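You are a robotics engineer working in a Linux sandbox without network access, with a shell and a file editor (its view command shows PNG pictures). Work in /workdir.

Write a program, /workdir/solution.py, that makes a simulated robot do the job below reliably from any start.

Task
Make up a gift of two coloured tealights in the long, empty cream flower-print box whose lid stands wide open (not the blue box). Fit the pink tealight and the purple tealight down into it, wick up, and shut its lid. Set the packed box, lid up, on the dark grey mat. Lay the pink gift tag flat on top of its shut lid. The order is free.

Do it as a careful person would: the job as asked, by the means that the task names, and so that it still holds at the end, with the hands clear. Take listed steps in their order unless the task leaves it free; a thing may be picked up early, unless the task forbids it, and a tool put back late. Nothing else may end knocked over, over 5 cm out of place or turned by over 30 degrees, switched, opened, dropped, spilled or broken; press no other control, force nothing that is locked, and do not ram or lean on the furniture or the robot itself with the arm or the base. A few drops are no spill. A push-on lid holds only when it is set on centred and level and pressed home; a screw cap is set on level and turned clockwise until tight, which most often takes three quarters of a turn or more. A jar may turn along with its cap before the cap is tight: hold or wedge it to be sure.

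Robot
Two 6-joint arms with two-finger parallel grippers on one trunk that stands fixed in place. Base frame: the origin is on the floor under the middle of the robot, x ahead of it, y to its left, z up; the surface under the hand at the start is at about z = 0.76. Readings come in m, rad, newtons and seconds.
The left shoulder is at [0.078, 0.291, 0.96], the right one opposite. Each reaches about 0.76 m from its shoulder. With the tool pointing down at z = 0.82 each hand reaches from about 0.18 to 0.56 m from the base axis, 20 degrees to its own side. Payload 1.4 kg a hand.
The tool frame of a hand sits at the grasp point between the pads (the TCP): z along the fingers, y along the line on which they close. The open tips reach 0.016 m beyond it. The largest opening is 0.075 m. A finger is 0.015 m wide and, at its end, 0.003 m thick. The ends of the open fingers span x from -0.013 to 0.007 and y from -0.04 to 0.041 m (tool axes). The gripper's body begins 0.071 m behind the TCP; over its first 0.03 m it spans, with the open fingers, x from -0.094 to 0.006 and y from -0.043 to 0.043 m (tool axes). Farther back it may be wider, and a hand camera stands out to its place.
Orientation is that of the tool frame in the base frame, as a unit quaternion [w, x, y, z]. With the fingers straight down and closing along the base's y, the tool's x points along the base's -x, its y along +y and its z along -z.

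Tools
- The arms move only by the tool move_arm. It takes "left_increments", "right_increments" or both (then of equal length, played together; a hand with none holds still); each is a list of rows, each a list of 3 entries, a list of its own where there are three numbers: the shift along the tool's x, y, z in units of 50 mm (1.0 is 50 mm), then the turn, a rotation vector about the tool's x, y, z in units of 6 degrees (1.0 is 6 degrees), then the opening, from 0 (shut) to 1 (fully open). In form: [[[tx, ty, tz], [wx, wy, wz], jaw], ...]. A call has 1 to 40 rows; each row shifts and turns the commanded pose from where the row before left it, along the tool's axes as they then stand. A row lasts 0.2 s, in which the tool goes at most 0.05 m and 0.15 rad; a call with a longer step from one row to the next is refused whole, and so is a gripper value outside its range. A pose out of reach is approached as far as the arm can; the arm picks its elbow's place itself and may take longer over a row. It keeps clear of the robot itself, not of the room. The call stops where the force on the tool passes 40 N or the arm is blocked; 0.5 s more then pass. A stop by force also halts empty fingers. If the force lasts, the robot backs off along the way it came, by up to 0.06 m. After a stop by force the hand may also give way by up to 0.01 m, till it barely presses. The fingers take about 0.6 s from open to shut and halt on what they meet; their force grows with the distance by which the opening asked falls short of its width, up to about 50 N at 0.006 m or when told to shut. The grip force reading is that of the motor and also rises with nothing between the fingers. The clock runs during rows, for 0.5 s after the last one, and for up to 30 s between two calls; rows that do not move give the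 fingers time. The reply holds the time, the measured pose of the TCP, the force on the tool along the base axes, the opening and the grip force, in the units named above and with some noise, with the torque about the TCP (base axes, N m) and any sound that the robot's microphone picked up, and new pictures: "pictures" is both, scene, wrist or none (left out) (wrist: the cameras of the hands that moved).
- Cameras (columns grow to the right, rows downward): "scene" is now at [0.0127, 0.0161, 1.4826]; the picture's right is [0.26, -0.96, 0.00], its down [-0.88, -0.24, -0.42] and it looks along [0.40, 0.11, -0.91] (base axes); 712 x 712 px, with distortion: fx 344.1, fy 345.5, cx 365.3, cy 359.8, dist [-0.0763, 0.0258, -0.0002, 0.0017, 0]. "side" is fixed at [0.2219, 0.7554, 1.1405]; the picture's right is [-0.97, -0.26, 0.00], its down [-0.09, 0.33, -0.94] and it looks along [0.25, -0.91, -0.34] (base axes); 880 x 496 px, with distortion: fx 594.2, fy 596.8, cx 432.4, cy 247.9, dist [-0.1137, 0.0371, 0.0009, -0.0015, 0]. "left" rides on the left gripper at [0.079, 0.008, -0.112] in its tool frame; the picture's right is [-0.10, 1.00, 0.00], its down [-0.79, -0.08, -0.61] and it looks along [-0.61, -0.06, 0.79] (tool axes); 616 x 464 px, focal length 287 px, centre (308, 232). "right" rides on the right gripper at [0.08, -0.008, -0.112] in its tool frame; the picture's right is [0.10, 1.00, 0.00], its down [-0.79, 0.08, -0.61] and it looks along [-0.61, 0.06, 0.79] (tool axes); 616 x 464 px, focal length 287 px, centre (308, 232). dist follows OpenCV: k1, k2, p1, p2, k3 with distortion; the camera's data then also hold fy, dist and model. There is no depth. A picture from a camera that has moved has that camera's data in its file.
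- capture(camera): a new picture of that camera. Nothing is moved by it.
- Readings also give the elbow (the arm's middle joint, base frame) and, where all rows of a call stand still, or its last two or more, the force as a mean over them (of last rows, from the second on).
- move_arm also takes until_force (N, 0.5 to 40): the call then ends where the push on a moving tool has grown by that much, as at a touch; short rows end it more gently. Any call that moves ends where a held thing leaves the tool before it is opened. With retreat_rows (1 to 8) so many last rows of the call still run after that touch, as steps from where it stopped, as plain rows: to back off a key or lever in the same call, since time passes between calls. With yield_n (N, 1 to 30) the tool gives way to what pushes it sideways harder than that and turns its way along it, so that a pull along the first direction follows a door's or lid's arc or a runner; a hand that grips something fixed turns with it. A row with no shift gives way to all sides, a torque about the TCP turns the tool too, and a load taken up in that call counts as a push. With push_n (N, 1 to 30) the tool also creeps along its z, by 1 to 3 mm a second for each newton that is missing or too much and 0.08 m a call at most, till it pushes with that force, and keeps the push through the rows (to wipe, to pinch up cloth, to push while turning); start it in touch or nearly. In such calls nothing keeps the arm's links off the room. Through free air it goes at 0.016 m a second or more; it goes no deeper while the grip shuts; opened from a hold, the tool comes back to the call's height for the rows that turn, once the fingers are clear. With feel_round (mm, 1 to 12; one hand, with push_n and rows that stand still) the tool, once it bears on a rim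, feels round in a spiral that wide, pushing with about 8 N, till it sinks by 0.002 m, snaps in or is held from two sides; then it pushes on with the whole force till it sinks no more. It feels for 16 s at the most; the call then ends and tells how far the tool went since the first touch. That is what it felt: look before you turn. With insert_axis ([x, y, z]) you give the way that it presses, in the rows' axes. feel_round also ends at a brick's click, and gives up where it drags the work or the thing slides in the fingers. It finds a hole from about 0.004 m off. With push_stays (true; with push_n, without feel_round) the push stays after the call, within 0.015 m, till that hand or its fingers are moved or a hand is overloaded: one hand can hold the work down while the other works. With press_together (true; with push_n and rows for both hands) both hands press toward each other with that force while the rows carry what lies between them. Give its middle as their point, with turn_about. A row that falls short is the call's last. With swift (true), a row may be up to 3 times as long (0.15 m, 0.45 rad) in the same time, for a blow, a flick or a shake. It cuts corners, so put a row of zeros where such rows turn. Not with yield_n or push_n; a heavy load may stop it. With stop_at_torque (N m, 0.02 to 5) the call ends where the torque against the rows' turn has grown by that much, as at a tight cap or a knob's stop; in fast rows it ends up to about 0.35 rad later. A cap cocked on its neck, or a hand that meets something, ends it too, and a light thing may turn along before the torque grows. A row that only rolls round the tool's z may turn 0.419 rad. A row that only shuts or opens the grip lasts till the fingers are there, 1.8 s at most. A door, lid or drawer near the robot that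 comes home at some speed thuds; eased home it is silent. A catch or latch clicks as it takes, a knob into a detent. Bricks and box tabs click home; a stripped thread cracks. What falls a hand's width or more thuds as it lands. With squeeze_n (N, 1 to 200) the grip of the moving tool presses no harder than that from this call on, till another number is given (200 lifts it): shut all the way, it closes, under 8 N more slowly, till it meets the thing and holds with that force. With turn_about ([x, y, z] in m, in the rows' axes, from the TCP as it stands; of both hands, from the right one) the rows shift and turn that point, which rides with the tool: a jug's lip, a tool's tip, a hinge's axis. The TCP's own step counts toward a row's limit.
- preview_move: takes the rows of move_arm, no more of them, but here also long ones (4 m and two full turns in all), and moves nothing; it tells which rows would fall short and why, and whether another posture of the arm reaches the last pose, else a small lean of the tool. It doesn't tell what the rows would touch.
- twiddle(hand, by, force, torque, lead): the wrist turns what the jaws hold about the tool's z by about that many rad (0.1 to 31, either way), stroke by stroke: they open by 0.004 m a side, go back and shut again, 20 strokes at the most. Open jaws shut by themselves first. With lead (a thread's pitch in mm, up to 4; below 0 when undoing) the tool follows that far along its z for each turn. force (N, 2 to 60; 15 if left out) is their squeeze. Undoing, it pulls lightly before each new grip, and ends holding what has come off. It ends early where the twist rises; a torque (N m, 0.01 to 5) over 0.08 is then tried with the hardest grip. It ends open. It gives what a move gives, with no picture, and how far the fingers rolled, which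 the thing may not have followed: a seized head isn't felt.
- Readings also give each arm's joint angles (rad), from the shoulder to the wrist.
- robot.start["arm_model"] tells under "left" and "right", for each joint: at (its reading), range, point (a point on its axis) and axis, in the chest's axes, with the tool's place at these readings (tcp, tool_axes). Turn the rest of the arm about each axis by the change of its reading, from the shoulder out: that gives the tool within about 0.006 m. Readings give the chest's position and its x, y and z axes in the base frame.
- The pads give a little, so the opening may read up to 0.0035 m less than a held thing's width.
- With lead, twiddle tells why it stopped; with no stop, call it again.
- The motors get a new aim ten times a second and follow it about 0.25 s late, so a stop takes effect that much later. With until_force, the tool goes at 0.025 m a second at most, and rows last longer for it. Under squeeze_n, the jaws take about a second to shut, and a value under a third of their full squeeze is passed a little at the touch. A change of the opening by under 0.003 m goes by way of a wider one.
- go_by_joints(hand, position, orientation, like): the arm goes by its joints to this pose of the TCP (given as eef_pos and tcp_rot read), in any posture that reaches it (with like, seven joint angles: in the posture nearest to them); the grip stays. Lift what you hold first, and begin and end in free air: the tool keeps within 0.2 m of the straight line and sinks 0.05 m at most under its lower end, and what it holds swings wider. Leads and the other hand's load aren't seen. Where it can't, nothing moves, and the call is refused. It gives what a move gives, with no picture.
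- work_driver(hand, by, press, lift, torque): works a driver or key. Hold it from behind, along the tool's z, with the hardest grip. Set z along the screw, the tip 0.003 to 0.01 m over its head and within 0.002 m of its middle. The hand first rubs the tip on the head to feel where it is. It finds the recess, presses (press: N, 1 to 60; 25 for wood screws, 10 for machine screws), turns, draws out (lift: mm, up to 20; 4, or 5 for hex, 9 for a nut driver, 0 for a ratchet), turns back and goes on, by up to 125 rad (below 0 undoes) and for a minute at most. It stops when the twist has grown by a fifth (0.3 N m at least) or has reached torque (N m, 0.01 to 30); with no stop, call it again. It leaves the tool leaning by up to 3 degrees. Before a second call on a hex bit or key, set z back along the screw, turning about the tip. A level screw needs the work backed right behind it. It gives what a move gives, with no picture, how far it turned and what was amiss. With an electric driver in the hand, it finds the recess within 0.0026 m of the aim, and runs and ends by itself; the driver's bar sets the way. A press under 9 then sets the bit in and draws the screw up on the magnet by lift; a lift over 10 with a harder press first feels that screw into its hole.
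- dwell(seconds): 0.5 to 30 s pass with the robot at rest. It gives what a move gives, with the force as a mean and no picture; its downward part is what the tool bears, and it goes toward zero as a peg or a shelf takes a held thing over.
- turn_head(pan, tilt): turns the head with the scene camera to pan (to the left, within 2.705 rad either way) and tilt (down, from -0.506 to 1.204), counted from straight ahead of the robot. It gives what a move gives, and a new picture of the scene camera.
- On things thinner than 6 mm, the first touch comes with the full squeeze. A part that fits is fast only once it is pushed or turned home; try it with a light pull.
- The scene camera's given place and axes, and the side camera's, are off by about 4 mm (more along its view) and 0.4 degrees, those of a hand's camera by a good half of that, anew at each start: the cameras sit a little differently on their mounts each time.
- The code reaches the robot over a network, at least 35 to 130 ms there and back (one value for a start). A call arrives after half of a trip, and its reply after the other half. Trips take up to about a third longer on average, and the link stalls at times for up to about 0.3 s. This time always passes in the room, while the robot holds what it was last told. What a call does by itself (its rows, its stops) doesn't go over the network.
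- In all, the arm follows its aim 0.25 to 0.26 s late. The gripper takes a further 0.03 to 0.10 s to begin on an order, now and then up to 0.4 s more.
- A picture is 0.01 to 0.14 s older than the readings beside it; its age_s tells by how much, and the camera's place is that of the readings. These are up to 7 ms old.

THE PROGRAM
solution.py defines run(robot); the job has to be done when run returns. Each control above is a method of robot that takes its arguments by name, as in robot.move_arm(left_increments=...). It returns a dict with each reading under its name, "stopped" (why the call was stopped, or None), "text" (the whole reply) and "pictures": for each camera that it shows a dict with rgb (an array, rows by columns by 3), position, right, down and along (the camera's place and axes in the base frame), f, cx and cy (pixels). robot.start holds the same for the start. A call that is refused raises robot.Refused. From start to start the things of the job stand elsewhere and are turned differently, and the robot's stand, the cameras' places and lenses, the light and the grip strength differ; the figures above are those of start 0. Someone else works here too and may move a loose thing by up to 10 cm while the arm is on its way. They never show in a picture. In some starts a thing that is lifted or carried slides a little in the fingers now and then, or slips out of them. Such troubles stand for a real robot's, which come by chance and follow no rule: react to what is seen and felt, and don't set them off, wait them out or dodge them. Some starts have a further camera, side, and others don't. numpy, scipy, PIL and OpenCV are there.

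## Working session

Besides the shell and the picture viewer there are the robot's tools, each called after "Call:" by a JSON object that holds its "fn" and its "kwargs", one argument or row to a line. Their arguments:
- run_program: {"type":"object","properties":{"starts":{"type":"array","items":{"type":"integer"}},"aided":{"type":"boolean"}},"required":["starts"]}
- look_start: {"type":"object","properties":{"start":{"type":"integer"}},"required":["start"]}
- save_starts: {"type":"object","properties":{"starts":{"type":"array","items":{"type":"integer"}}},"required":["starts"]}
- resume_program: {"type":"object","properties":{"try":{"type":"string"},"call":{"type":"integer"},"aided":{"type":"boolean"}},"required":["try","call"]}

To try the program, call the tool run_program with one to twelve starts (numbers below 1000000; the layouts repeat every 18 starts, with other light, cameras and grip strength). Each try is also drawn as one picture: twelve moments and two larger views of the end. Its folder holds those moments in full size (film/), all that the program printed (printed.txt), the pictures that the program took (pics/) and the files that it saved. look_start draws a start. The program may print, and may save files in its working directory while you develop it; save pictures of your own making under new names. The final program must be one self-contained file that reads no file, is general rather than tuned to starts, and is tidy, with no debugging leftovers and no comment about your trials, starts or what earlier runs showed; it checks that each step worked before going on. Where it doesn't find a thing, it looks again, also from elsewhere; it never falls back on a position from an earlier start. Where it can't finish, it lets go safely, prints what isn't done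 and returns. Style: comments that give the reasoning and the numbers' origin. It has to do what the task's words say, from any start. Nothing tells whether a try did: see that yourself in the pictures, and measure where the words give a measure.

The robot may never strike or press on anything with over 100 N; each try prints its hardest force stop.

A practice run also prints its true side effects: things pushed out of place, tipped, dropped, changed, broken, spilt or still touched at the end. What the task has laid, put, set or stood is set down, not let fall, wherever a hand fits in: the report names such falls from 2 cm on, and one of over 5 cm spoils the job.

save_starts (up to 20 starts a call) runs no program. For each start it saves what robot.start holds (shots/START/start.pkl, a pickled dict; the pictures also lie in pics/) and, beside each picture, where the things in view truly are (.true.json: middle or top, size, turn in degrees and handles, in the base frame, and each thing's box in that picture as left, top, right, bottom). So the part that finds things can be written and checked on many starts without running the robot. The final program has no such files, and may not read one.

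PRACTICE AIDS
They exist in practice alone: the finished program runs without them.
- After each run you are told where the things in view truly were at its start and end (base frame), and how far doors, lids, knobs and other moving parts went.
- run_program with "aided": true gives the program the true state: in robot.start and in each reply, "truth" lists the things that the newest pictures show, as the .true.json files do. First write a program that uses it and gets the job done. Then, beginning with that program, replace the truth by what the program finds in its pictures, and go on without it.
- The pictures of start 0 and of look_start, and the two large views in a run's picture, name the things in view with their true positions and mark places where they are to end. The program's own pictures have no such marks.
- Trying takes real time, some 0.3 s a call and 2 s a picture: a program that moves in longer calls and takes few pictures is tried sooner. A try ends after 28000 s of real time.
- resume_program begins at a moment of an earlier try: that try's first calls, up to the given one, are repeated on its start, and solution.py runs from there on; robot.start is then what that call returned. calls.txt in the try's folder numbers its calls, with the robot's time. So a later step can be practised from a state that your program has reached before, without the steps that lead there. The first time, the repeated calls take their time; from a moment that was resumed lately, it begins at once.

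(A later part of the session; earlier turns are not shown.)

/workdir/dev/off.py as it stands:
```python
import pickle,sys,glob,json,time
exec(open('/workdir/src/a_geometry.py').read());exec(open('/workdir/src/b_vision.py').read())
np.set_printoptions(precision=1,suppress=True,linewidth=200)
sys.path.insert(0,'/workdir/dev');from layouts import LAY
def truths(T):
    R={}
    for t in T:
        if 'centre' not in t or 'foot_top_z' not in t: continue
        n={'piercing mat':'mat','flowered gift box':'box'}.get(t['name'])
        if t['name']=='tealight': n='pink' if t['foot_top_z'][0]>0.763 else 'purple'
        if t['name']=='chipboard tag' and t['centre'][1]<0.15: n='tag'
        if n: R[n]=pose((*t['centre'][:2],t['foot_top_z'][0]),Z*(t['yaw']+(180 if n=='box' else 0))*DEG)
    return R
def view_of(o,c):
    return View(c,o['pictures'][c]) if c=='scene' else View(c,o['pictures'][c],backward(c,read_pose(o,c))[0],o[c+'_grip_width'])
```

```bash
cd /workdir && cat > dev/chk.sh <<'EOF'
#!/bin/sh
# the notable lines of runs: chk.sh 027
for f in /workdir/runs/$1_*/out.txt; do echo "### $f"; grep "PRINT\|!!\|out of reach\|packed\|END\|plan_stop\|Trace" $f | grep -v "click" | cut -c1-170; echo "BAD hand fits: $(grep -v 'scene\|fingers' $f | grep -c BAD), max force $(grep -o ' f \[[^]]*\]' $f | tr -d 'f[]' | awk -F, '{m=sqrt($1*$1+$2*$2+$3*$3); if(m>M)M=m} END{print M}')"; done
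EOF
chmod +x dev/chk.sh; dev/chk.sh 027; grep -B12 -A22 "PRINT Look" runs/027_start3/out.txt | cut -c1-170;  grep -B6 -A12 "PRINT Look" runs/027_start2/out.txt | cut -c1-170
```

```text
### /workdir/runs/027_start16/out.txt
   packed {'pink': (array([-35.1,  -0. ,   1.4]), 3.7)}
   packed {'purple': (array([30. ,  1.2,  2.4]), 3.6), 'pink': (array([-35.2,  -0.1,   1.2]), 3.9)}
PRINT The gift is made up.
END t=341 cpu=23
BAD hand fits: 4, max force 15.1638
### /workdir/runs/027_start2/out.txt
PRINT Looking afresh: the pink is not where it was
   packed {'pink': (array([-35.2,   1.1,   1.7]), 2.2)}
   packed {'purple': (array([31.3,  0.4,  1.7]), 3.3), 'pink': (array([-35.5,   1.8,   2.2]), 2.9)}
PRINT The gift is made up.
END t=324 cpu=23
BAD hand fits: 4, max force 12.083
### /workdir/runs/027_start3/out.txt
   packed {'pink': (array([28.7,  0.9,  2.5]), 4.5)}
   packed {'purple': (array([-38.1,  -0.6,   2.8]), 3.3), 'pink': (array([30.7, -0.3,  1.2]), 3.2)}
   !! 109 None stopped in row 16 (right hand): the held thing left the tool; the commanded pose is now the measured one
PRINT Looking afresh: the right arm stopped: stopped in row 16 (right hand): the held thing left the tool; the commanded pose is now the measured one
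PRINT The gift is made up.
END t=360 cpu=22
BAD hand fits: 7, max force 8.46286
### /workdir/runs/027_start5/out.txt
   packed {'pink': (array([-29. ,   1.8,   2.5]), 0.9)}
   packed {'purple': (array([41.6,  1. ,  1.2]), 2.5), 'pink': (array([-30. ,   1.1,   1.4]), 2.0)}
PRINT The gift is made up.
END t=313 cpu=20
BAD hand fits: 3, max force 11.364
   100 line r to [ 295.5 -228.5  837. ] err [ 1.5 -0.6 -0.5] rot [-0.1 -0.1 -0.4] f [0.0, -1.6, 1.5] w 0.0663
      fit 101 right tag 1.00/44 s1 d [ 0.  -0.2 -0.4] at [ 295.6 -228.9  760.6] tilt 0.8 yaw 65.6 truth-est [ 2.4  0.9 -0.6] tilt 0
   102 line r to [ 295.6 -228.7  798.6] err [-1.  -1.  -1.9] rot [-0.1 -0.3  0.3] f [1.1, -1.2, 2.2] w 0.0663
      fit 103 right tag 1.00/35 s1 d [ 0.  0. -0.] at [ 295.6 -228.9  760.5] tilt 0.7 yaw 65.6 truth-est [ 2.4  0.9 -0.5] tilt 0
   104 line r to [ 295.6 -228.7  798.5] err [-0.4 -0.2 -0.4] rot [-0.   0.5  0.1] f [-3.6, -1.7, 0.6] w 0.0663
   105 line r to [ 295.6 -228.7  772.5] err [ 0.7 -0.1  5.3] rot [ 0.  -0.2  0.1] f [-1.4, -1.1, 7.4] w 0.0663
   106 grip (0,) -> 0.0493 moved [-1.7  0.5 -0.2] f [-1.3, -0.3, 8.1]
   107 line r to [ 295.6 -228.7  810.5] err [1.2 0.4 0.4] rot [ 0.   0.  -0.3] f [1.7, 0.9, -3.4] w 0.0493
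      fit 108 right tag 1.00/18 s3 d [-0.9  0.1 -0.6] at [ 296.3 -228.1  793.5] tilt 1.1 yaw 65.0 truth-est [ 1.7  1.1 -0.5] tilt 1
== put right tag call 108
   !! 109 None stopped in row 16 (right hand): the held thing left the tool; the commanded pose is now the measured one
   TEXT 109 stopped in row 16 (right hand): the held thing left the tool; the commanded pose is now the measured one
PRINT Looking afresh: the right arm stopped: stopped in row 16 (right hand): the held thing left the tool; the commanded pose is now the measured one
   110 grip (0,) -> 0.0042 moved [-0.6 -0.3 -0.5] f [-1.1, -0.5, -1.0]
   111 grip (0.0162,) -> 0.0157 moved [ 0.1 -0.2  0.1] f [1.2, 0.5, -1.3]
== survey [] call 111 t=303
   112 line r to [ 152.3 -553.7  976. ] err [-0.5 -1.4 -0.3] rot [0.2 0.1 0.4] f [0.4, -0.6, -1.7] w 0.0157
      fit 113 scene mat 1.00/66 s0 d [0. 0. 0.] at [232.3 105.6 760.2] tilt 0.1 yaw 107.7 
      fit 113 scene box 0.94/94 s0 d [-0. -0.  0.] at [251.4 102.9 768.5] tilt 0.0 yaw 147.7 lid 0 truth-est [ 2.6 -0.9  0.5] tilt 0
      fit 113 scene tag 0.00/44 s0 d [0. 0. 0.] at [ 296.3 -228.1  762.5] tilt 0.0 yaw 65.0 truth-est [ 7.7 48.1 -2.5] tilt 0 BAD
      search tag 1.00@0.301,-0.182 0.58@0.311,-0.165 0.55@0.286,-0.198
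      fit 113 scene tag 1.00/44 s0 d [ 0.1  1.3 -0.1] at [ 300.9 -180.4  762.4] tilt 0.3 yaw 49.5 truth-est [ 3.1  0.4 -2.4] tilt 0
      fit 113 scene tag 0.00/44 s0 d [0. 0. 0.] at [ 296.3 -228.1  762.5] tilt 0.0 yaw 65.0 truth-est [ 7.7 48.1 -2.5] tilt 0 BAD
== lay_tag [] call 113 t=310
== take right tag lean 0 at [-0.  0. 16.] call 113
   114 line r to [ 300.9 -180.3  838.4] err [ 1.2 -3.2 -0.7] rot [-0.3  0.2 -0.2] f [-0.6, -0.1, 2.5] w 0.0664
      fit 115 right mat 1.00/11 s0 d [ 0. -0. -0.] at [232.3 105.6 760.2] tilt 0.1 yaw 107.7 truth-est [ 2.7 -0.6 -0.2] tilt 0
      fit 115 right box 0.62/26 s3 d [ 0.2  0.  -0.3] at [251.5 102.9 768.2] tilt 0.1 yaw 147.7 lid 0 truth-est [ 2.5 -0.9  0.8] tilt 0 BAD
      fit 115 right tag 1.00/44 s1 d [ 0.8 -0.6 -2.1] at [ 301.7 -181.   760.3] tilt 0.3 yaw 49.6 truth-est [ 2.3  1.  -0.3] tilt 0
   116 line r to [ 301.7 -180.9  798.3] err [-1.2  0.2 -1. ] rot [ 0.1 -0.1  0.2] f [0.0, -1.1, 2.0] w 0.0664
      fit 117 right mat 1.00/25 s0 d [ 0.  0. -0.] at [232.3 105.6 760.2] tilt 0.1 yaw 107.7 truth-est [ 2.7 -0.6 -0.2] tilt 0
      fit 117 right box 0.63/38 s3 d [ 0.3 -0.1 -0.1] at [251.7 102.8 768.4] tilt 0.1 yaw 147.5 lid 0 truth-est [ 2.3 -0.8  0.6] tilt 0 BAD
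      fit 117 right tag 1.00/34 s2 d [-0.1  0.1  0.2] at [ 301.6 -180.8  760.5] tilt 0.3 yaw 49.4 truth-est [ 2.4  0.8 -0.5] tilt 0
   118 line r to [ 301.5 -180.8  798.5] err [-1.3 -0.8  0.4] rot [-0.1  0.5 -0.2] f [-0.7, -0.6, -2.4] w 0.0664
   119 line r to [ 301.5 -180.8  798.5] err [0.6 0.  0.3] rot [ 0.2 -0.4 -0.1] f [4.4, 0.9, -1.6] w 0.0664
      fit 43 right purple 1.00/18 s1 d [ 0.1 -0.  -0. ] at [485.2 305.6 759.9] tilt 1.1 truth-est [-8.2 -0.6  0.1] tilt 0
      fit 43 right pink 1.00/32 s2 d [ 0.1 -0.3 -0.3] at [539.5 -73.1 762.3] tilt 0.3 truth-est [-8.5 -0.9  2.7] tilt 0
   44 line r to [536.  -75.  806.4] err [1.3 1.9 3.2] rot [ 0.4 -0.2  0. ] f [-0.1, -0.4, 1.6] w 0.0539
      fit 45 right pink 0.00/32 s0 d [0. 0. 0.] at [539.5 -73.1 762.3] tilt 0.3 truth-est [49.5 79.1  2.7] tilt 0 BAD
      fit 45 right pink 0.00/32 s0 d [0. 0. 0.] at [539.5 -73.1 762.3] tilt 0.0 truth-est [49.5 79.1  2.7] tilt 0 BAD
      fit 45 right pink 0.00/32 s0 d [0. 0. 0.] at [539.5 -73.1 762.3] tilt 0.3 truth-est [49.5 79.1  2.7] tilt 0 BAD
PRINT Looking afresh: the pink is not where it was
== survey [] call 45 t=146
   46 line r to [ 152.3 -553.7  976. ] err [-0.6 -0.5  1.2] rot [-0.2  0.4 -0.2] f [1.9, -2.6, 0.7] w 0.0539
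      fit 47 scene mat 0.80/55 s0 d [ 0. -0.  0.] at [276.9 148.4 760.1] tilt 0.0 yaw 20.2 
      search mat 0.44@0.205,0.108 0.40@0.277,0.142 0.35@0.203,0.127
      fit 47 scene mat 0.51/63 s0 d [ 6.8  7.9 -0. ] at [211.7 115.8 760. ] tilt 0.0 yaw 37.8  BAD
      fit 47 scene mat 0.81/57 s1 d [ 0.   5.6 -0. ] at [277.  148.1 760. ] tilt 0.0 yaw 19.9 
      fit 47 scene mat 0.54/56 s1 d [13.3 -0.8  0. ] at [216.8 126.6 760. ] tilt 0.0 yaw 19.5  BAD
      fit 47 scene mat 0.80/55 s0 d [ 0.1 -0.1  0. ] at [277.  148.3 760. ] tilt 0.0 yaw 20.1 
      fit 47 scene box 0.88/152 s1 d [-0.  0.  0.] at [274.8 156.4 769.3] tilt 1.0 yaw 128.7 lid 133 truth-est [-6.8 -2.4 -0.3] tilt 0
      fit 47 scene tag 1.00/44 s0 d [ 0. -0. -0.] at [265.6 -51.1 760.1] tilt 0.4 yaw 60.3 truth-est [-7.6 -1.9 -0.1] tilt 0
      fit 47 scene pink 0.00/32 s0 d [0. 0. 0.] at [539.5 -73.1 762.3] tilt 0.3 truth-est [49.5 79.1  2.7] tilt 0 BAD
      search pink 0.97@0.598,0.008 0.34@0.665,-0.105 0.25@0.643,-0.096
```

View /workdir/runs/027_start16/film.png

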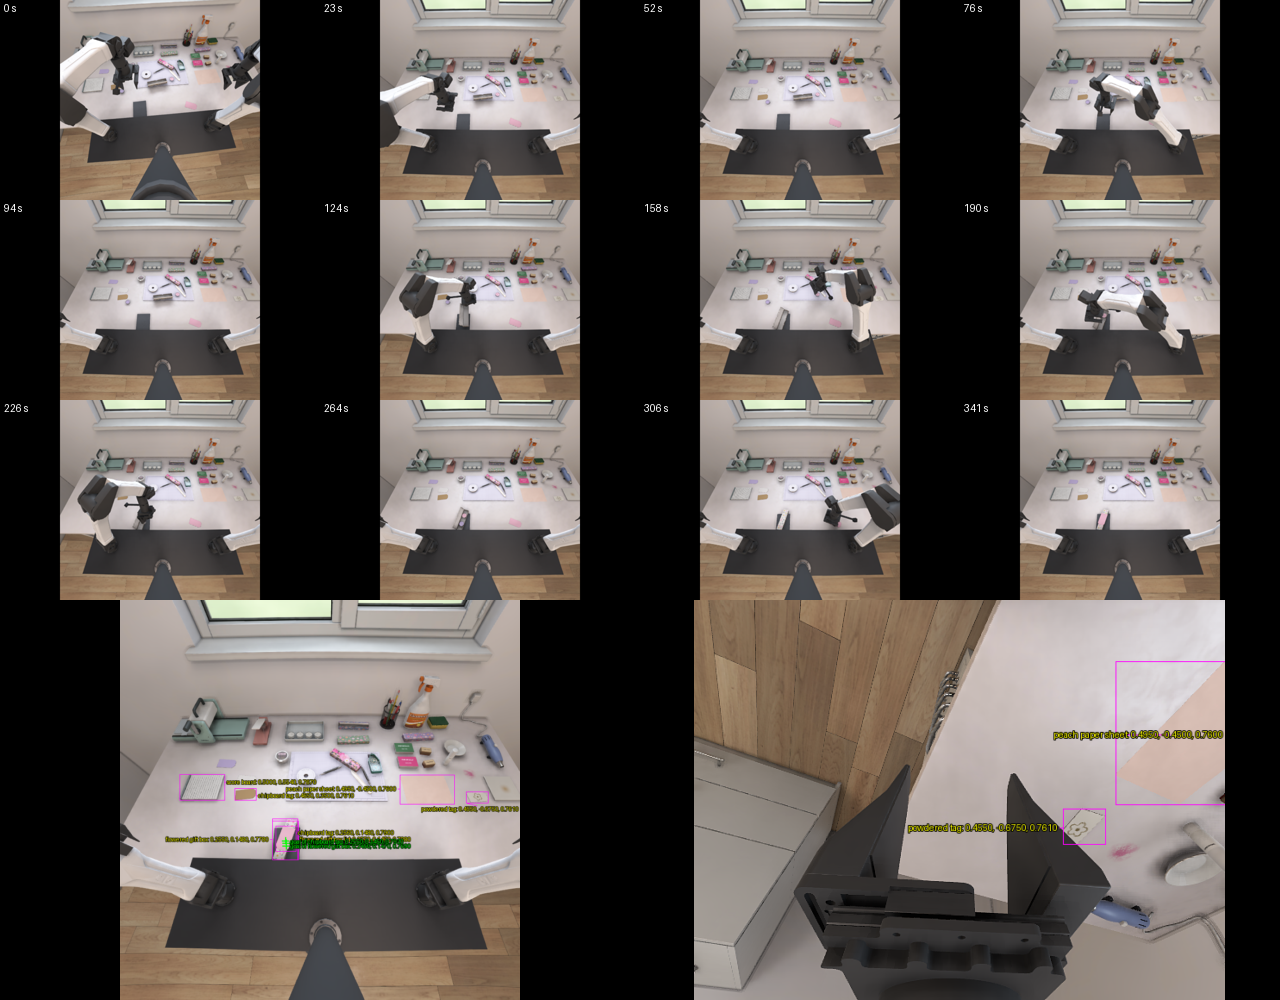

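Call:
{"fn": "run_program", "kwargs": {
  "starts": [6,7,9,10,12,15],
  "aided": true
}}

```text
start 6: the program ran to its end; ended at 312 s after 115 calls; force stops 0; side effects: none; picture: runs/028_start6/film.png
truly, at the start (base frame, m): tealight middle [0.536, -0.114, 0.772], turned 169.0 degrees; flowered gift box top [0.535, 0.005, 0.766], turned 99.0 degrees; tealight middle [0.485, 0.218, 0.767], turned 173.0 degrees; flowered gift box lid middle [0.505, 0.0, 0.805], turned to 120.2 degrees (shut 0.0, open 135.0); flowered gift box middle [0.535, 0.005, 0.774], turned 99.0 degrees; piercing mat top [0.29, 0.095, 0.769], turned -166.0 degrees; chipboard tag middle [0.308, -0.238, 0.761], turned 10.0 degrees; piercing mat middle [0.29, 0.095, 0.764], turned -162.0 degrees; ribbon middle [0.6, 0.087, 0.771], its own corners [[0.57, 0.102, 0.776], [0.57, 0.102, 0.767], [0.581, 0.057, 0.767], [0.58, 0.057, 0.776]], 13% lying open; peach ribbon spool middle [0.602, 0.087, 0.771], turned -90.0 degrees; peach paper sheet middle [0.545, -0.45, 0.76], its own corners [[0.467, -0.348, 0.761], [0.475, -0.558, 0.76], [0.623, -0.552, 0.76], [0.615, -0.343, 0.76]], 100% lying open; chipboard tag middle [0.515, 0.35, 0.761], turned -82.0 degrees; powdered tag middle [0.505, -0.675, 0.761], turned -85.0 degrees; grid pad middle [0.62, -0.048, 0.762], turned -90.0 degrees; paper piercer middle [0.632, -0.016, 0.77], turned -64.0 degrees; bone folder middle [0.579, -0.157, 0.768], turned -148.0 degrees
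truly, at the end (base frame, m): tealight middle [0.271, 0.117, 0.777], turned -178.0 degrees; flowered gift box top [0.291, 0.094, 0.77], turned -46.0 degrees; tealight middle [0.317, 0.069, 0.777], turned -128.0 degrees; flowered gift box lid middle [0.29, 0.093, 0.788], turned to -0.0 degrees (shut 0.0, open 135.0); flowered gift box middle [0.291, 0.094, 0.778], turned -46.0 degrees; piercing mat top [0.29, 0.095, 0.769], turned -166.0 degrees; chipboard tag middle [0.292, 0.093, 0.79], turned -46.0 degrees; powdered tag middle [0.505, -0.675, 0.761], turned -85.0 degrees; score board middle [0.55, 0.554, 0.767], turned -90.0 degrees
truly, parts that move: flowered gift box lid turns from 0 (shut) to 135 (open) degrees: 120.2 at the start, -0 to 130.6 on the way, -0 at the end; green gift box lid turns from 0 (shut) to 135 (open) degrees: -0 at the start, -0 to -0 on the way, -0 at the end
The gift is made up.

start 7: the program ran to its end; ended at 316 s after 117 calls; force stops 0; side effects: none; picture: runs/028_start7/film.png
truly, at the start (base frame, m): tealight middle [0.505, -0.065, 0.772], turned 175.0 degrees; flowered gift box top [0.485, 0.055, 0.766], turned 99.0 degrees; tealight middle [0.5, 0.253, 0.767], turned 160.0 degrees; flowered gift box lid middle [0.455, 0.05, 0.805], turned to 120.2 degrees (shut 0.0, open 135.0); flowered gift box middle [0.485, 0.055, 0.774], turned 99.0 degrees; piercing mat top [0.299, 0.052, 0.769], turned -159.0 degrees; chipboard tag middle [0.249, -0.162, 0.761], turned 99.0 degrees; piercing mat middle [0.299, 0.052, 0.764], turned -155.0 degrees; peach paper sheet middle [0.495, -0.4, 0.76], its own corners [[0.417, -0.298, 0.761], [0.425, -0.508, 0.76], [0.573, -0.502, 0.76], [0.565, -0.292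, 0.76]], 100% lying open; powdered tag middle [0.455, -0.625, 0.761], turned -85.0 degrees; ribbon middle [0.55, 0.137, 0.771], its own corners [[0.52, 0.152, 0.776], [0.52, 0.152, 0.767], [0.531, 0.107, 0.767], [0.53, 0.107, 0.776]], 13% lying open; peach ribbon spool middle [0.552, 0.137, 0.771], turned -90.0 degrees; rubber stamp middle [0.63, -0.44, 0.773], turned -80.0 degrees; glue stick middle [0.64, -0.53, 0.808], turned -90.0 degrees; ink pad lid middle [0.64, -0.34, 0.773], turned -90.0 degrees; grid pad middle [0.57, 0.002, 0.762], turned -90.0 degrees
truly, at the end (base frame, m): tealight middle [0.28, 0.077, 0.777], turned -171.0 degrees; flowered gift box top [0.302, 0.052, 0.77], turned -46.0 degrees; tealight middle [0.324, 0.028, 0.777], turned -142.0 degrees; flowered gift box lid middle [0.301, 0.05, 0.788], turned to -0.0 degrees (shut 0.0, open 135.0); flowered gift box middle [0.302, 0.052, 0.778], turned -46.0 degrees; piercing mat top [0.299, 0.052, 0.769], turned -159.0 degrees; chipboard tag middle [0.304, 0.053, 0.79], turned 134.0 degrees; powdered tag middle [0.455, -0.625, 0.761], turned -85.0 degrees; score board middle [0.5, 0.604, 0.767], turned -90.0 degrees; chipboard tag middle [0.465, 0.4, 0.761], turned -82.0 degrees; peach paper sheet middle [0.495, -0.4, 0.76], its own corners [[0.417, -0.298, 0.761], [0.425, -0.508, 0.76], [0.573, -0.502, 0.76], [0.565, -0.292, 0.76]], 100% lying open
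truly, parts that move: flowered gift box lid turns from 0 (shut) to 135 (open) degrees: 120.2 at the start, -0 to 130.7 on the way, -0 at the end
The gift is made up.

start 9: the program ran to its end; ended at 287 s after 115 calls; force stops 0; side effects: none; picture: runs/028_start9/film.png
truly, at the start (base frame, m): tealight middle [0.551, -0.133, 0.772], turned -30.0 degrees; flowered gift box top [0.558, -0.012, 0.766], turned 90.0 degrees; tealight middle [0.496, 0.157, 0.767], turned 58.0 degrees; flowered gift box lid middle [0.528, -0.012, 0.805], turned to 120.9 degrees (shut 0.0, open 135.0); flowered gift box middle [0.558, -0.012, 0.774], turned 90.0 degrees; piercing mat top [0.383, -0.039, 0.769], turned -90.0 degrees; chipboard tag middle [0.422, -0.205, 0.761], turned 17.0 degrees; piercing mat middle [0.383, -0.039, 0.764], turned -86.0 degrees; bone folder middle [0.629, -0.157, 0.768], turned -148.0 degrees; ball stylus middle [0.659, -0.182, 0.77], turned -164.0 degrees; ribbon middle [0.65, 0.087, 0.771], its own corners [[0.62, 0.102, 0.776], [0.62, 0.102, 0.767], [0.631, 0.057, 0.767], [0.63, 0.057, 0.776]], 13% lying open; peach ribbon spool middle [0.652, 0.087, 0.771], turned -90.0 degrees; chipboard tag middle [0.565, 0.35, 0.761], turned -82.0 degrees; peach paper sheet middle [0.595, -0.45, 0.76], its own corners [[0.517, -0.348, 0.761], [0.525, -0.558, 0.76], [0.673, -0.552, 0.76], [0.665, -0.343, 0.76]], 100% lying open; grid pad middle [0.67, -0.048, 0.762], turned -90.0 degrees; paper piercer middle [0.682, -0.016, 0.77], turned -64.0 degrees
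truly, at the end (base frame, m): tealight middle [0.411, -0.028, 0.777], turned 45.0 degrees; flowered gift box top [0.383, -0.037, 0.77], turned 16.0 degrees; tealight middle [0.349, -0.046, 0.777], turned 6.0 degrees; flowered gift box lid middle [0.384, -0.04, 0.788], turned to -0.0 degrees (shut 0.0, open 135.0); flowered gift box middle [0.383, -0.037, 0.778], turned 16.0 degrees; piercing mat top [0.383, -0.039, 0.769], turned -90.0 degrees; chipboard tag middle [0.385, -0.034, 0.79], turned 16.0 degrees
truly, parts that move: flowered gift box lid turns from 0 (shut) to 135 (open) degrees: 120.9 at the start, -0 to 122 on the way, -0 at the end
The gift is made up.

start 10: the program ran to its end; ended at 336 s after 120 calls; force stops 0; side effects: none; picture: runs/028_start10/film.png
truly, at the start (base frame, m): tealight middle [0.505, -0.08, 0.772], turned -81.0 degrees; flowered gift box top [0.535, 0.055, 0.766], turned 99.0 degrees; tealight middle [0.628, 0.331, 0.767], turned 129.0 degrees; flowered gift box lid middle [0.505, 0.05, 0.805], turned to 120.2 degrees (shut 0.0, open 135.0); flowered gift box middle [0.535, 0.055, 0.774], turned 99.0 degrees; piercing mat top [0.312, 0.04, 0.769], turned 88.0 degrees; chipboard tag middle [0.413, -0.183, 0.761], turned -10.0 degrees; piercing mat middle [0.312, 0.04, 0.764], turned 92.0 degrees; chipboard tag middle [0.515, 0.4, 0.761], turned -82.0 degrees; ribbon middle [0.6, 0.137, 0.771], its own corners [[0.57, 0.152, 0.776], [0.57, 0.152, 0.767], [0.581, 0.107, 0.767], [0.58, 0.107, 0.776]], 13% lying open; peach ribbon spool middle [0.602, 0.137, 0.771], turned -90.0 degrees; peach paper sheet middle [0.545, -0.4, 0.76], its own corners [[0.467, -0.298, 0.761], [0.475, -0.508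, 0.76], [0.623, -0.502, 0.76], [0.615, -0.293, 0.76]], 100% lying open; chipboard tag middle [0.59, 0.41, 0.761], turned -96.0 degrees; paper piercer middle [0.632, 0.034, 0.77], turned -64.0 degrees; grid pad middle [0.62, 0.002, 0.762], turned -90.0 degrees; bead pot lid middle [0.71, 0.257, 0.784], turned -90.0 degrees
truly, at the end (base frame, m): tealight middle [0.28, 0.032, 0.777], turned -146.0 degrees; flowered gift box top [0.309, 0.041, 0.77], turned 18.0 degrees; tealight middle [0.341, 0.051, 0.777], turned 56.0 degrees; flowered gift box lid middle [0.31, 0.039, 0.788], turned to -0.0 degrees (shut 0.0, open 135.0); flowered gift box middle [0.309, 0.041, 0.778], turned 18.0 degrees; piercing mat top [0.312, 0.04, 0.769], turned 88.0 degrees; chipboard tag middle [0.309, 0.042, 0.79], turned 18.0 degrees; powdered tag middle [0.505, -0.625, 0.761], turned -85.0 degrees; chipboard tag middle [0.515, 0.4, 0.761], turned -82.0 degrees; score board middle [0.55, 0.604, 0.767], turned -90.0 degrees
truly, parts that move: flowered gift box lid turns from 0 (shut) to 135 (open) degrees: 120.2 at the start, -0 to 135 on the way, -0 at the end; punch lever turns from 0 (shut) to 20 (open) degrees: -0 at the start, -0 to -0 on the way, -0 at the end; top small drawer cabinet drawer slides from 0 (shut) to 315 (open) mm: 0 at the start, 0 to 0 on the way, 0 at the end
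Looking afresh: the pink is not where it was
The gift is made up.

start 12: the program ran to its end; ended at 319 s after 116 calls; force stops 0; side effects: none; picture: runs/028_start12/film.png
truly, at the start (base frame, m): tealight middle [0.511, -0.118, 0.772], turned -130.0 degrees; flowered gift box top [0.535, 0.005, 0.766], turned 99.0 degrees; tealight middle [0.616, 0.258, 0.767], turned 136.0 degrees; flowered gift box lid middle [0.505, 0.0, 0.805], turned to 120.2 degrees (shut 0.0, open 135.0); flowered gift box middle [0.535, 0.005, 0.774], turned 99.0 degrees; piercing mat top [0.342, 0.154, 0.769], turned 154.0 degrees; chipboard tag middle [0.312, -0.112, 0.761], turned -147.0 degrees; piercing mat middle [0.342, 0.154, 0.764], turned 158.0 degrees; ribbon middle [0.6, 0.087, 0.771], its own corners [[0.57, 0.102, 0.776], [0.57, 0.102, 0.767], [0.581, 0.057, 0.767], [0.58, 0.057, 0.776]], 13% lying open; peach ribbon spool middle [0.602, 0.087, 0.771], turned -90.0 degrees; peach paper sheet middle [0.545, -0.45, 0.76], its own corners [[0.467, -0.348, 0.761], [0.475, -0.558, 0.76], [0.623, -0.552, 0.76], [0.615, -0.343, 0.76]], 100% lying open; chipboard tag middle [0.515, 0.35, 0.761], turned -82.0 degrees; powdered tag middle [0.505, -0.675, 0.761], turned -85.0 degrees; grid pad middle [0.62, -0.048, 0.762], turned -90.0 degrees; paper piercer middle [0.632, -0.016, 0.77], turned -64.0 degrees; chipboard tag middle [0.59, 0.36, 0.761], turned -96.0 degrees
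truly, at the end (base frame, m): tealight middle [0.363, 0.173, 0.777], turned -31.0 degrees; flowered gift box top [0.342, 0.151, 0.77], turned 47.0 degrees; tealight middle [0.314, 0.122, 0.777], turned 91.0 degrees; flowered gift box lid middle [0.343, 0.149, 0.788], turned to -0.0 degrees (shut 0.0, open 135.0); flowered gift box middle [0.342, 0.151, 0.778], turned 47.0 degrees; piercing mat top [0.342, 0.154, 0.769], turned 154.0 degrees; chipboard tag middle [0.344, 0.153, 0.79], turned -132.0 degrees; powdered tag middle [0.505, -0.675, 0.761], turned -85.0 degrees; score board middle [0.55, 0.554, 0.767], turned -90.0 degrees
truly, parts that move: flowered gift box lid turns from 0 (shut) to 135 (open) degrees: 120.2 at the start, -0 to 135 on the way, -0 at the end; green gift box lid turns from 0 (shut) to 135 (open) degrees: -0 at the start, -0 to -0 on the way, -0 at the end; punch lever turns from 0 (shut) to 20 (open) degrees: -0 at the start, -0 to -0 on the way, -0 at the end
The gift is made up.

start 15: the program ran to its end; ended at 396 s after 142 calls; force stops 0; side effects: none; picture: runs/028_start15/film.png
truly, at the start (base frame, m): tealight middle [0.537, -0.075, 0.772], turned 9.0 degrees; flowered gift box top [0.509, 0.052, 0.766], turned 77.0 degrees; tealight middle [0.644, 0.338, 0.767], turned 102.0 degrees; flowered gift box lid middle [0.479, 0.058, 0.805], turned to 120.9 degrees (shut 0.0, open 135.0); flowered gift box middle [0.509, 0.052, 0.774], turned 77.0 degrees; piercing mat top [0.297, 0.127, 0.769], turned -79.0 degrees; chipboard tag middle [0.243, -0.029, 0.761], turned -109.0 degrees; piercing mat middle [0.297, 0.127, 0.764], turned -75.0 degrees; peach paper sheet middle [0.545, -0.4,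 0.76], its own corners [[0.467, -0.298, 0.761], [0.475, -0.508, 0.76], [0.623, -0.502, 0.76], [0.615, -0.293, 0.76]], 100% lying open; chipboard tag middle [0.515, 0.4, 0.761], turned -82.0 degrees; powdered tag middle [0.505, -0.625, 0.761], turned -85.0 degrees; ribbon middle [0.6, 0.137, 0.771], its own corners [[0.57, 0.152, 0.776], [0.57, 0.152, 0.767], [0.581, 0.107, 0.767], [0.58, 0.107, 0.776]], 13% lying open; peach ribbon spool middle [0.602, 0.137, 0.771], turned -90.0 degrees; chipboard tag middle [0.59, 0.41, 0.761], turned -96.0 degrees; paper piercer middle [0.632, 0.034, 0.77], turned -64.0 degrees; grid pad middle [0.62, 0.002, 0.762], turned -90.0 degrees
truly, at the end (base frame, m): tealight middle [0.263, 0.136, 0.777], turned 53.0 degrees; flowered gift box top [0.296, 0.127, 0.77], turned -15.0 degrees; tealight middle [0.325, 0.12, 0.777], turned -4.0 degrees; flowered gift box lid middle [0.295, 0.125, 0.788], turned to -0.0 degrees (shut 0.0, open 135.0); flowered gift box middle [0.296, 0.127, 0.778], turned -15.0 degrees; piercing mat top [0.297, 0.127, 0.769], turned -79.0 degrees; chipboard tag middle [0.295, 0.128, 0.79], turned -16.0 degrees; powdered tag middle [0.505, -0.625, 0.761], turned -85.0 degrees; chipboard tag middle [0.515, 0.4, 0.761], turned -82.0 degrees; score board middle [0.55, 0.604, 0.767], turned -90.0 degrees
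truly, parts that move: flowered gift box lid turns from 0 (shut) to 135 (open) degrees: 120.9 at the start, -0 to 135 on the way, -0 at the end; green gift box lid turns from 0 (shut) to 135 (open) degrees: -0 at the start, -0 to -0 on the way, -0 at the end; punch lever turns from 0 (shut) to 20 (open) degrees: -0 at the start, -0 to -0 on the way, -0 at the end
Looking afresh: the purple is not seen in the hand
The gift is made up.
```

```bash
cd /workdir; dev/chk.sh 028;  grep -B14 -A32 "PRINT Look" runs/028_start15/out.txt | grep -v "scene\|search" | cut -c1-170; grep -B3 "PRINT Look" runs/028_start10/out.txt | cut -c1-150
```

```text
### /workdir/runs/028_start10/out.txt
PRINT Looking afresh: the pink is not where it was
   packed {'pink': (array([30.9,  1.1,  0. ]), 0.7)}
   packed {'purple': (array([-34.2,   1.7,   1. ]), 2.6), 'pink': (array([29.7,  2.1,  1.7]), 3.6)}
PRINT The gift is made up.
END t=336 cpu=17
BAD hand fits: 5, max force 9.24608
### /workdir/runs/028_start12/out.txt
   packed {'pink': (array([-27.9,   2.9,   2. ]), 3.5)}
   packed {'purple': (array([41.4,  1.1,  0.6]), 1.9), 'pink': (array([-27.2,   3.2,   1.1]), 2.3)}
PRINT The gift is made up.
END t=319 cpu=17
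BAD hand fits: 4, max force 11.3715
### /workdir/runs/028_start15/out.txt
   packed {'pink': (array([32.7,  1.4,  2.2]), 4.8)}
PRINT Looking afresh: the purple is not seen in the hand
   packed {'purple': (array([-29.3,  -0. ,   2.5]), 0.9), 'pink': (array([34.3,  0.9,  1.3]), 1.4)}
PRINT The gift is made up.
END t=396 cpu=18
BAD hand fits: 4, max force 13.3966
### /workdir/runs/028_start6/out.txt
   packed {'pink': (array([29.8, -0.3,  0.8]), 2.1)}
   packed {'purple': (array([-37.4,   0.6,   1.7]), 2.5), 'pink': (array([29.6,  0.2,  1. ]), 1.8)}
PRINT The gift is made up.
END t=312 cpu=17
BAD hand fits: 0, max force 10.2069
### /workdir/runs/028_start7/out.txt
   packed {'pink': (array([33. ,  0.3,  1.7]), 0.8)}
   packed {'purple': (array([-30.4,   1.4,   2.2]), 3.1), 'pink': (array([35. ,  1.1,  2.2]), 1.3)}
PRINT The gift is made up.
END t=316 cpu=17
BAD hand fits: 1, max force 13.4384
### /workdir/runs/028_start9/out.txt
   packed {'pink': (array([-28.5,   0.5,   2.8]), 1.5)}
   packed {'purple': (array([36. , -0.7,  2.9]), 7.6), 'pink': (array([-28.4,  -0. ,   2.3]), 2.3)}
PRINT The gift is made up.
END t=287 cpu=19
BAD hand fits: 10, max force 10.2582
   68 line l to [637.8 337.4 802.1] err [0.3 0.  1.3] rot [-0.1 -0.2  0. ] f [0.3, 0.5, 0.6] w 0.0545
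      fit 69 left purple 1.00/32 s1 d [ 0.   0.1 -0. ] at [643.4 337.2 759.2] tilt 1.0 truth-est [0.6 0.8 0.8] tilt 0
   70 line l to [638.  337.4 780.1] err [ 0.5 -0.8  0.5] rot [-0.1 -0.4 -0.1] f [-0.8, -0.1, 2.5] w 0.0545
   71 grip (0,) -> 0.035 moved [ 0.   0.2 -2.5] f [0.2, 0.8, 2.4]
   72 line l to [638.  337.4 814.1] err [-0.2  1.  -6.1] rot [0.2 0.9 0.1] f [-2.3, -0.7, -3.6] w 0.035
      fit 73 left purple 1.00/32 s3 d [-1.3 -0.2  0.7] at [641.1 337.9 789.6] tilt 4.7 truth-est [ 1.9 -1.9 -1.6] tilt 1
== put left purple call 73
   75 line l to [313.2 100.5 839.1] err [1.7 1.4 3. ] rot [ 0.1 -0.5  0.2] f [3.1, -0.5, -0.6] w 0.035
      fit 76 left purple 0.94/32 s3 d [-0.4 -0.1  0.5] at [321.6  95.  826.7] tilt 30.4 truth-est [ -3.6   5.  -12.7] tilt 29
      fit 76 left mat 0.96/24 s2 d [-0.1 -0.1  0.2] at [296.1 124.4 760. ] tilt 0.1 yaw 105.6 truth-est [ 0.9  2.6 -0. ] tilt 0
      fit 76 left box 0.67/121 s10 d [ 0.  -0.1 -0.2] at [293.6 122.4 768.6] tilt 0.1 yaw 165.2 lid 116 truth-est [1.4 2.6 0.4] tilt 0
   77 line l to [319.3 119.7 820.7] err [-2.1  1.2 -3.1] rot [ 0.5  0.5 -0.2] f [-1.4, 0.2, 1.3] w 0.035
      fit 78 left purple 0.62/32 s3 d [-0.8  1.4  0.8] at [322.3 115.8 802.6] tilt 27.0 truth-est [ -4.3   3.2 -12.6] tilt 26 BAD
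      fit 78 left purple 0.62/32 s4 d [-0.3  8.1  3.2] at [322.9 122.4 805. ] tilt 26.5 truth-est [ -4.9  -3.4 -15. ] tilt 26 BAD
PRINT Looking afresh: the purple is not seen in the hand
   79 grip (0,) -> 0.035 moved [0. 0. 0.] f [-2.0, -0.1, 1.4]
   81 line l to [638.7 338.  806.7] err [ 2.2 -2.8  8.5] rot [-0.4 -1.2 -0.5] f [0.5, -0.7, 2.5] w 0.035
   82 line l to [638.7 338.  775.7] err [-0.6 -1.   3.6] rot [-0.2 -0.   0.2] f [0.0, -1.4, 3.4] w 0.035
== release ['left'] call 82 t=237
   83 grip (0.0465,) -> 0.047 moved [ 0.4 -1.4  0.3] f [-6.0, -0.9, 3.7]
   84 line l to [612.  337.1 822. ] err [-0.5 -0.3 -6.7] rot [-0.2  0.4  0. ] f [9.4, 1.1, -1.4] w 0.047
== survey [] call 84 t=240
   85 line l to [152.3 553.7 976. ] err [ 1.2 -3.1  3.2] rot [ 0.2 -0.2  0.2] f [2.0, 2.8, 1.5] w 0.047
== pack ['purple'] call 86 t=247
== take left purple lean 30 at [-5.7  0.  20.9] call 86
   87 line l to [637.3 334.4 840. ] err [-1.6  0.6  1.7] rot [-0.2  0.1  0.2] f [2.2, 0.0, 0.9] w 0.0537
      fit 88 left purple 1.00/32 s0 d [ 0.2  0.2 -0. ] at [643.2 334.6 759.1] tilt 0.1 truth-est [ 0.8 -0.6  0.9] tilt 0
   89 line l to [637.6 334.6 802. ] err [-2.3  0.1 -2.4] rot [-0.2  0.4  0.3] f [1.2, 0.5, 1.5] w 0.0537
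      fit 90 left purple 1.00/30 s1 d [0.  0.  0.1] at [643.3 334.6 759.2] tilt 0.1 truth-est [ 0.7 -0.6  0.8] tilt 0
   91 line l to [637.6 334.6 802. ] err [ 0.8 -0.3 -0. ] rot [ 0.  -0.  -0.4] f [-7.5, -1.2, -0.3] w 0.0537
   92 line l to [637.6 334.6 780. ] err [ 0.8 -1.1  3.8] rot [-0.  -0.3 -0.1] f [0.1, 0.9, 2.9] w 0.0537
   93 grip (0,) -> 0.0347 moved [-1.5  1.1 -5.4] f [-0.7, 0.3, 0.4]
   94 line l to [637.6 334.6 814. ] err [-0.1  0.1 -8.3] rot [0.1 0.9 0. ] f [-0.9, 1.1, -2.7] w 0.0347
      fit 95 left purple 1.00/32 s5 d [-1.7 -0.3  0.4] at [642.  334.5 787. ] tilt 4.4 truth-est [ 2.  -0.5 -1. ] tilt 1
== put left purple call 95
   97 line l to [313.4 101.8 839.5] err [0.4 1.9 0.8] rot [ 0.1 -0.7  0.5] f [4.1, -0.6, -1.0] w 0.0347
      fit 98 left purple 1.00/32 s6 d [-1.4  0.1  0.7] at [319.5  96.2 824.8] tilt 30.0 truth-est [ -3.5   5.8 -12.8] tilt 29
      fit 98 left mat 0.95/19 s4 d [-0.1 -0.1  0.3] at [296.1 124.8 760.1] tilt 0.1 yaw 105.7 truth-est [ 0.9  2.2 -0.1] tilt 0
      fit 98 left box 0.65/122 s2 d [ 0.  0. -0.] at [293.5 122.7 768.6] tilt 0.1 yaw 165.2 lid 117 truth-est [1.5 2.3 0.4] tilt 0 BAD
      fit 98 left box 0.70/122 s1 d [ 0.9 -1.5  0.1] at [294.4 121.2 768.7] tilt 0.1 yaw 164.8 lid 120 truth-est [0.6 3.8 0.3] tilt 0
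   99 line l to [320.9 118.5 821.2] err [-1.1 -1.3  0.7] rot [-0.  -0.1 -0.4] f [-1.7, 1.4, 2.5] w 0.0347
      fit 100 left purple 1.00/32 s4 d [ 0.  -1.4 -0.5] at [325.2 109.1 805.4] tilt 28.1 truth-est [ -4.2   4.9 -10.4] tilt 27
      fit 100 left mat 0.98/44 s1 d [ 0.  -0.1  0. ] at [296.1 124.9 759.9] tilt 0.1 yaw 105.7 truth-est [0.9 2.1 0.1] tilt 0
      fit 42 right pink 0.00/32 s0 d [0. 0. 0.] at [502.7 -78.3 761.9] tilt 0.9 truth-est [56.3 64.3  3.1] tilt 0 BAD
      fit 42 right pink 0.12/32 s6 d [-9.6 -1.2 -0.1] at [493.1 -79.5 761.9] tilt 0.0 truth-est [65.9 65.5  3.1] tilt 0 BAD
      fit 42 right pink 0.12/32 s4 d [-6.6  0.5 -2.1] at [496.1 -77.8 759.8] tilt 11.1 truth-est [62.9 63.8  5.2] tilt 0 BAD
PRINT Looking afresh: the pink is not where it was
```

```bash
cd /workdir && cat dev/ov6.py | head -40; python3 dev/ov6.py box 028_start15:76 028_start15:98 028_start15:78; cp v/m.png v/m1.png; HALF=60 K=5 COLS=2 python3 dev/ov.py runs/028_start15 v/m2.png purple 78 100
```

```text
# ov6.py name run:call(hand) | run:call:scenefile ... overlay of edge support, auto-cropped
exec(open('/workdir/dev/ov.py').read().split("if __name__")[0])
def scene(p):
    pic=json.load(open(p[:-4]+'.json'));pic['rgb']=cv2.imread(p)[...,::-1];return View('scene',pic),pic['rgb']
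name=sys.argv[1];ims=[];S=int(os.environ.get('S',480))
for a in sys.argv[2:]:
    run,n,*sc=a.split(':');R=load('runs/'+run);view,w,rgb=get(R,int(n))
    if sc:
        view,rgb=scene(f'runs/{run}/pics/{sc[0]}_scene.png')
        pl=w.thing(name);w.put(name,pose((*pl[:2,3],0.769),Z*yaw_of(pl)),[0.004,0.004,0.0007,0.005,0.005,0.04,0.1])
        for o in THINGS:
            if w.holder.get(o): w.forget(o)
    f=w.fit(view,name,(3,2,2,1.5) if sc else (6,4,3,2.5));w=f.world
    eye=apply(inverse(w.thing(name)),w.camera(view)[:3,3])
    p,d,l=sample_edges(outline(name,eye,w.lid),0.004)
    px=lambda p:view.project(w.camera(view),apply(w.thing(name),with_lid(p,l,w.lid)))
    h=w.hidden(view,apply(w.thing(name),with_lid(p,l,w.lid)),name)
    here=px(p);t=px(p+d*1e-4)-here;nn=t[:,::-1]*(1,-1)/np.linalg.norm(t,axis=1)[:,None]
    lo,hi=here[~h].min(0),here[~h].max(0);c=(lo+hi)/2;k=S/((hi-lo).max()*1.15)
    M=np.float32([[k,0,S/2-k*c[0]],[0,k,S/2-k*c[1]]])
    im=cv2.warpAffine(np.ascontiguousarray(rgb[...,::-1]),M,(S,S),flags=cv2.INTER_CUBIC)
    im=np.uint8(255*(im/255.)**0.8)
    g=view.find_edges(name,here,nn,1.5 if sc else 2.5)
    for (u,v),hh,gg in zip(here@M[:,:2].T+M[:,2],h,g):
        if not hh: cv2.circle(im,(int(round(u)),int(round(v))),1 if abs(gg)<(1.3 if sc else 2) else 2,(0,255,0) if abs(gg)<(1.3 if sc else 2) else (0,0,255),-1)
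    cv2.putText(im,f"{a} {f.support:.2f} lid {w.lid/DEG:.0f}",(3,14),0,0.5,(0,255,255),1);ims.append(im)
cols=int(os.environ.get('COLS',3))
while len(ims)%cols: ims.append(ims[0]*0)
cv2.imwrite('v/m.png',np.vstack([np.hstack(ims[i:i+cols]) for i in range(0,len(ims),cols)]))
```

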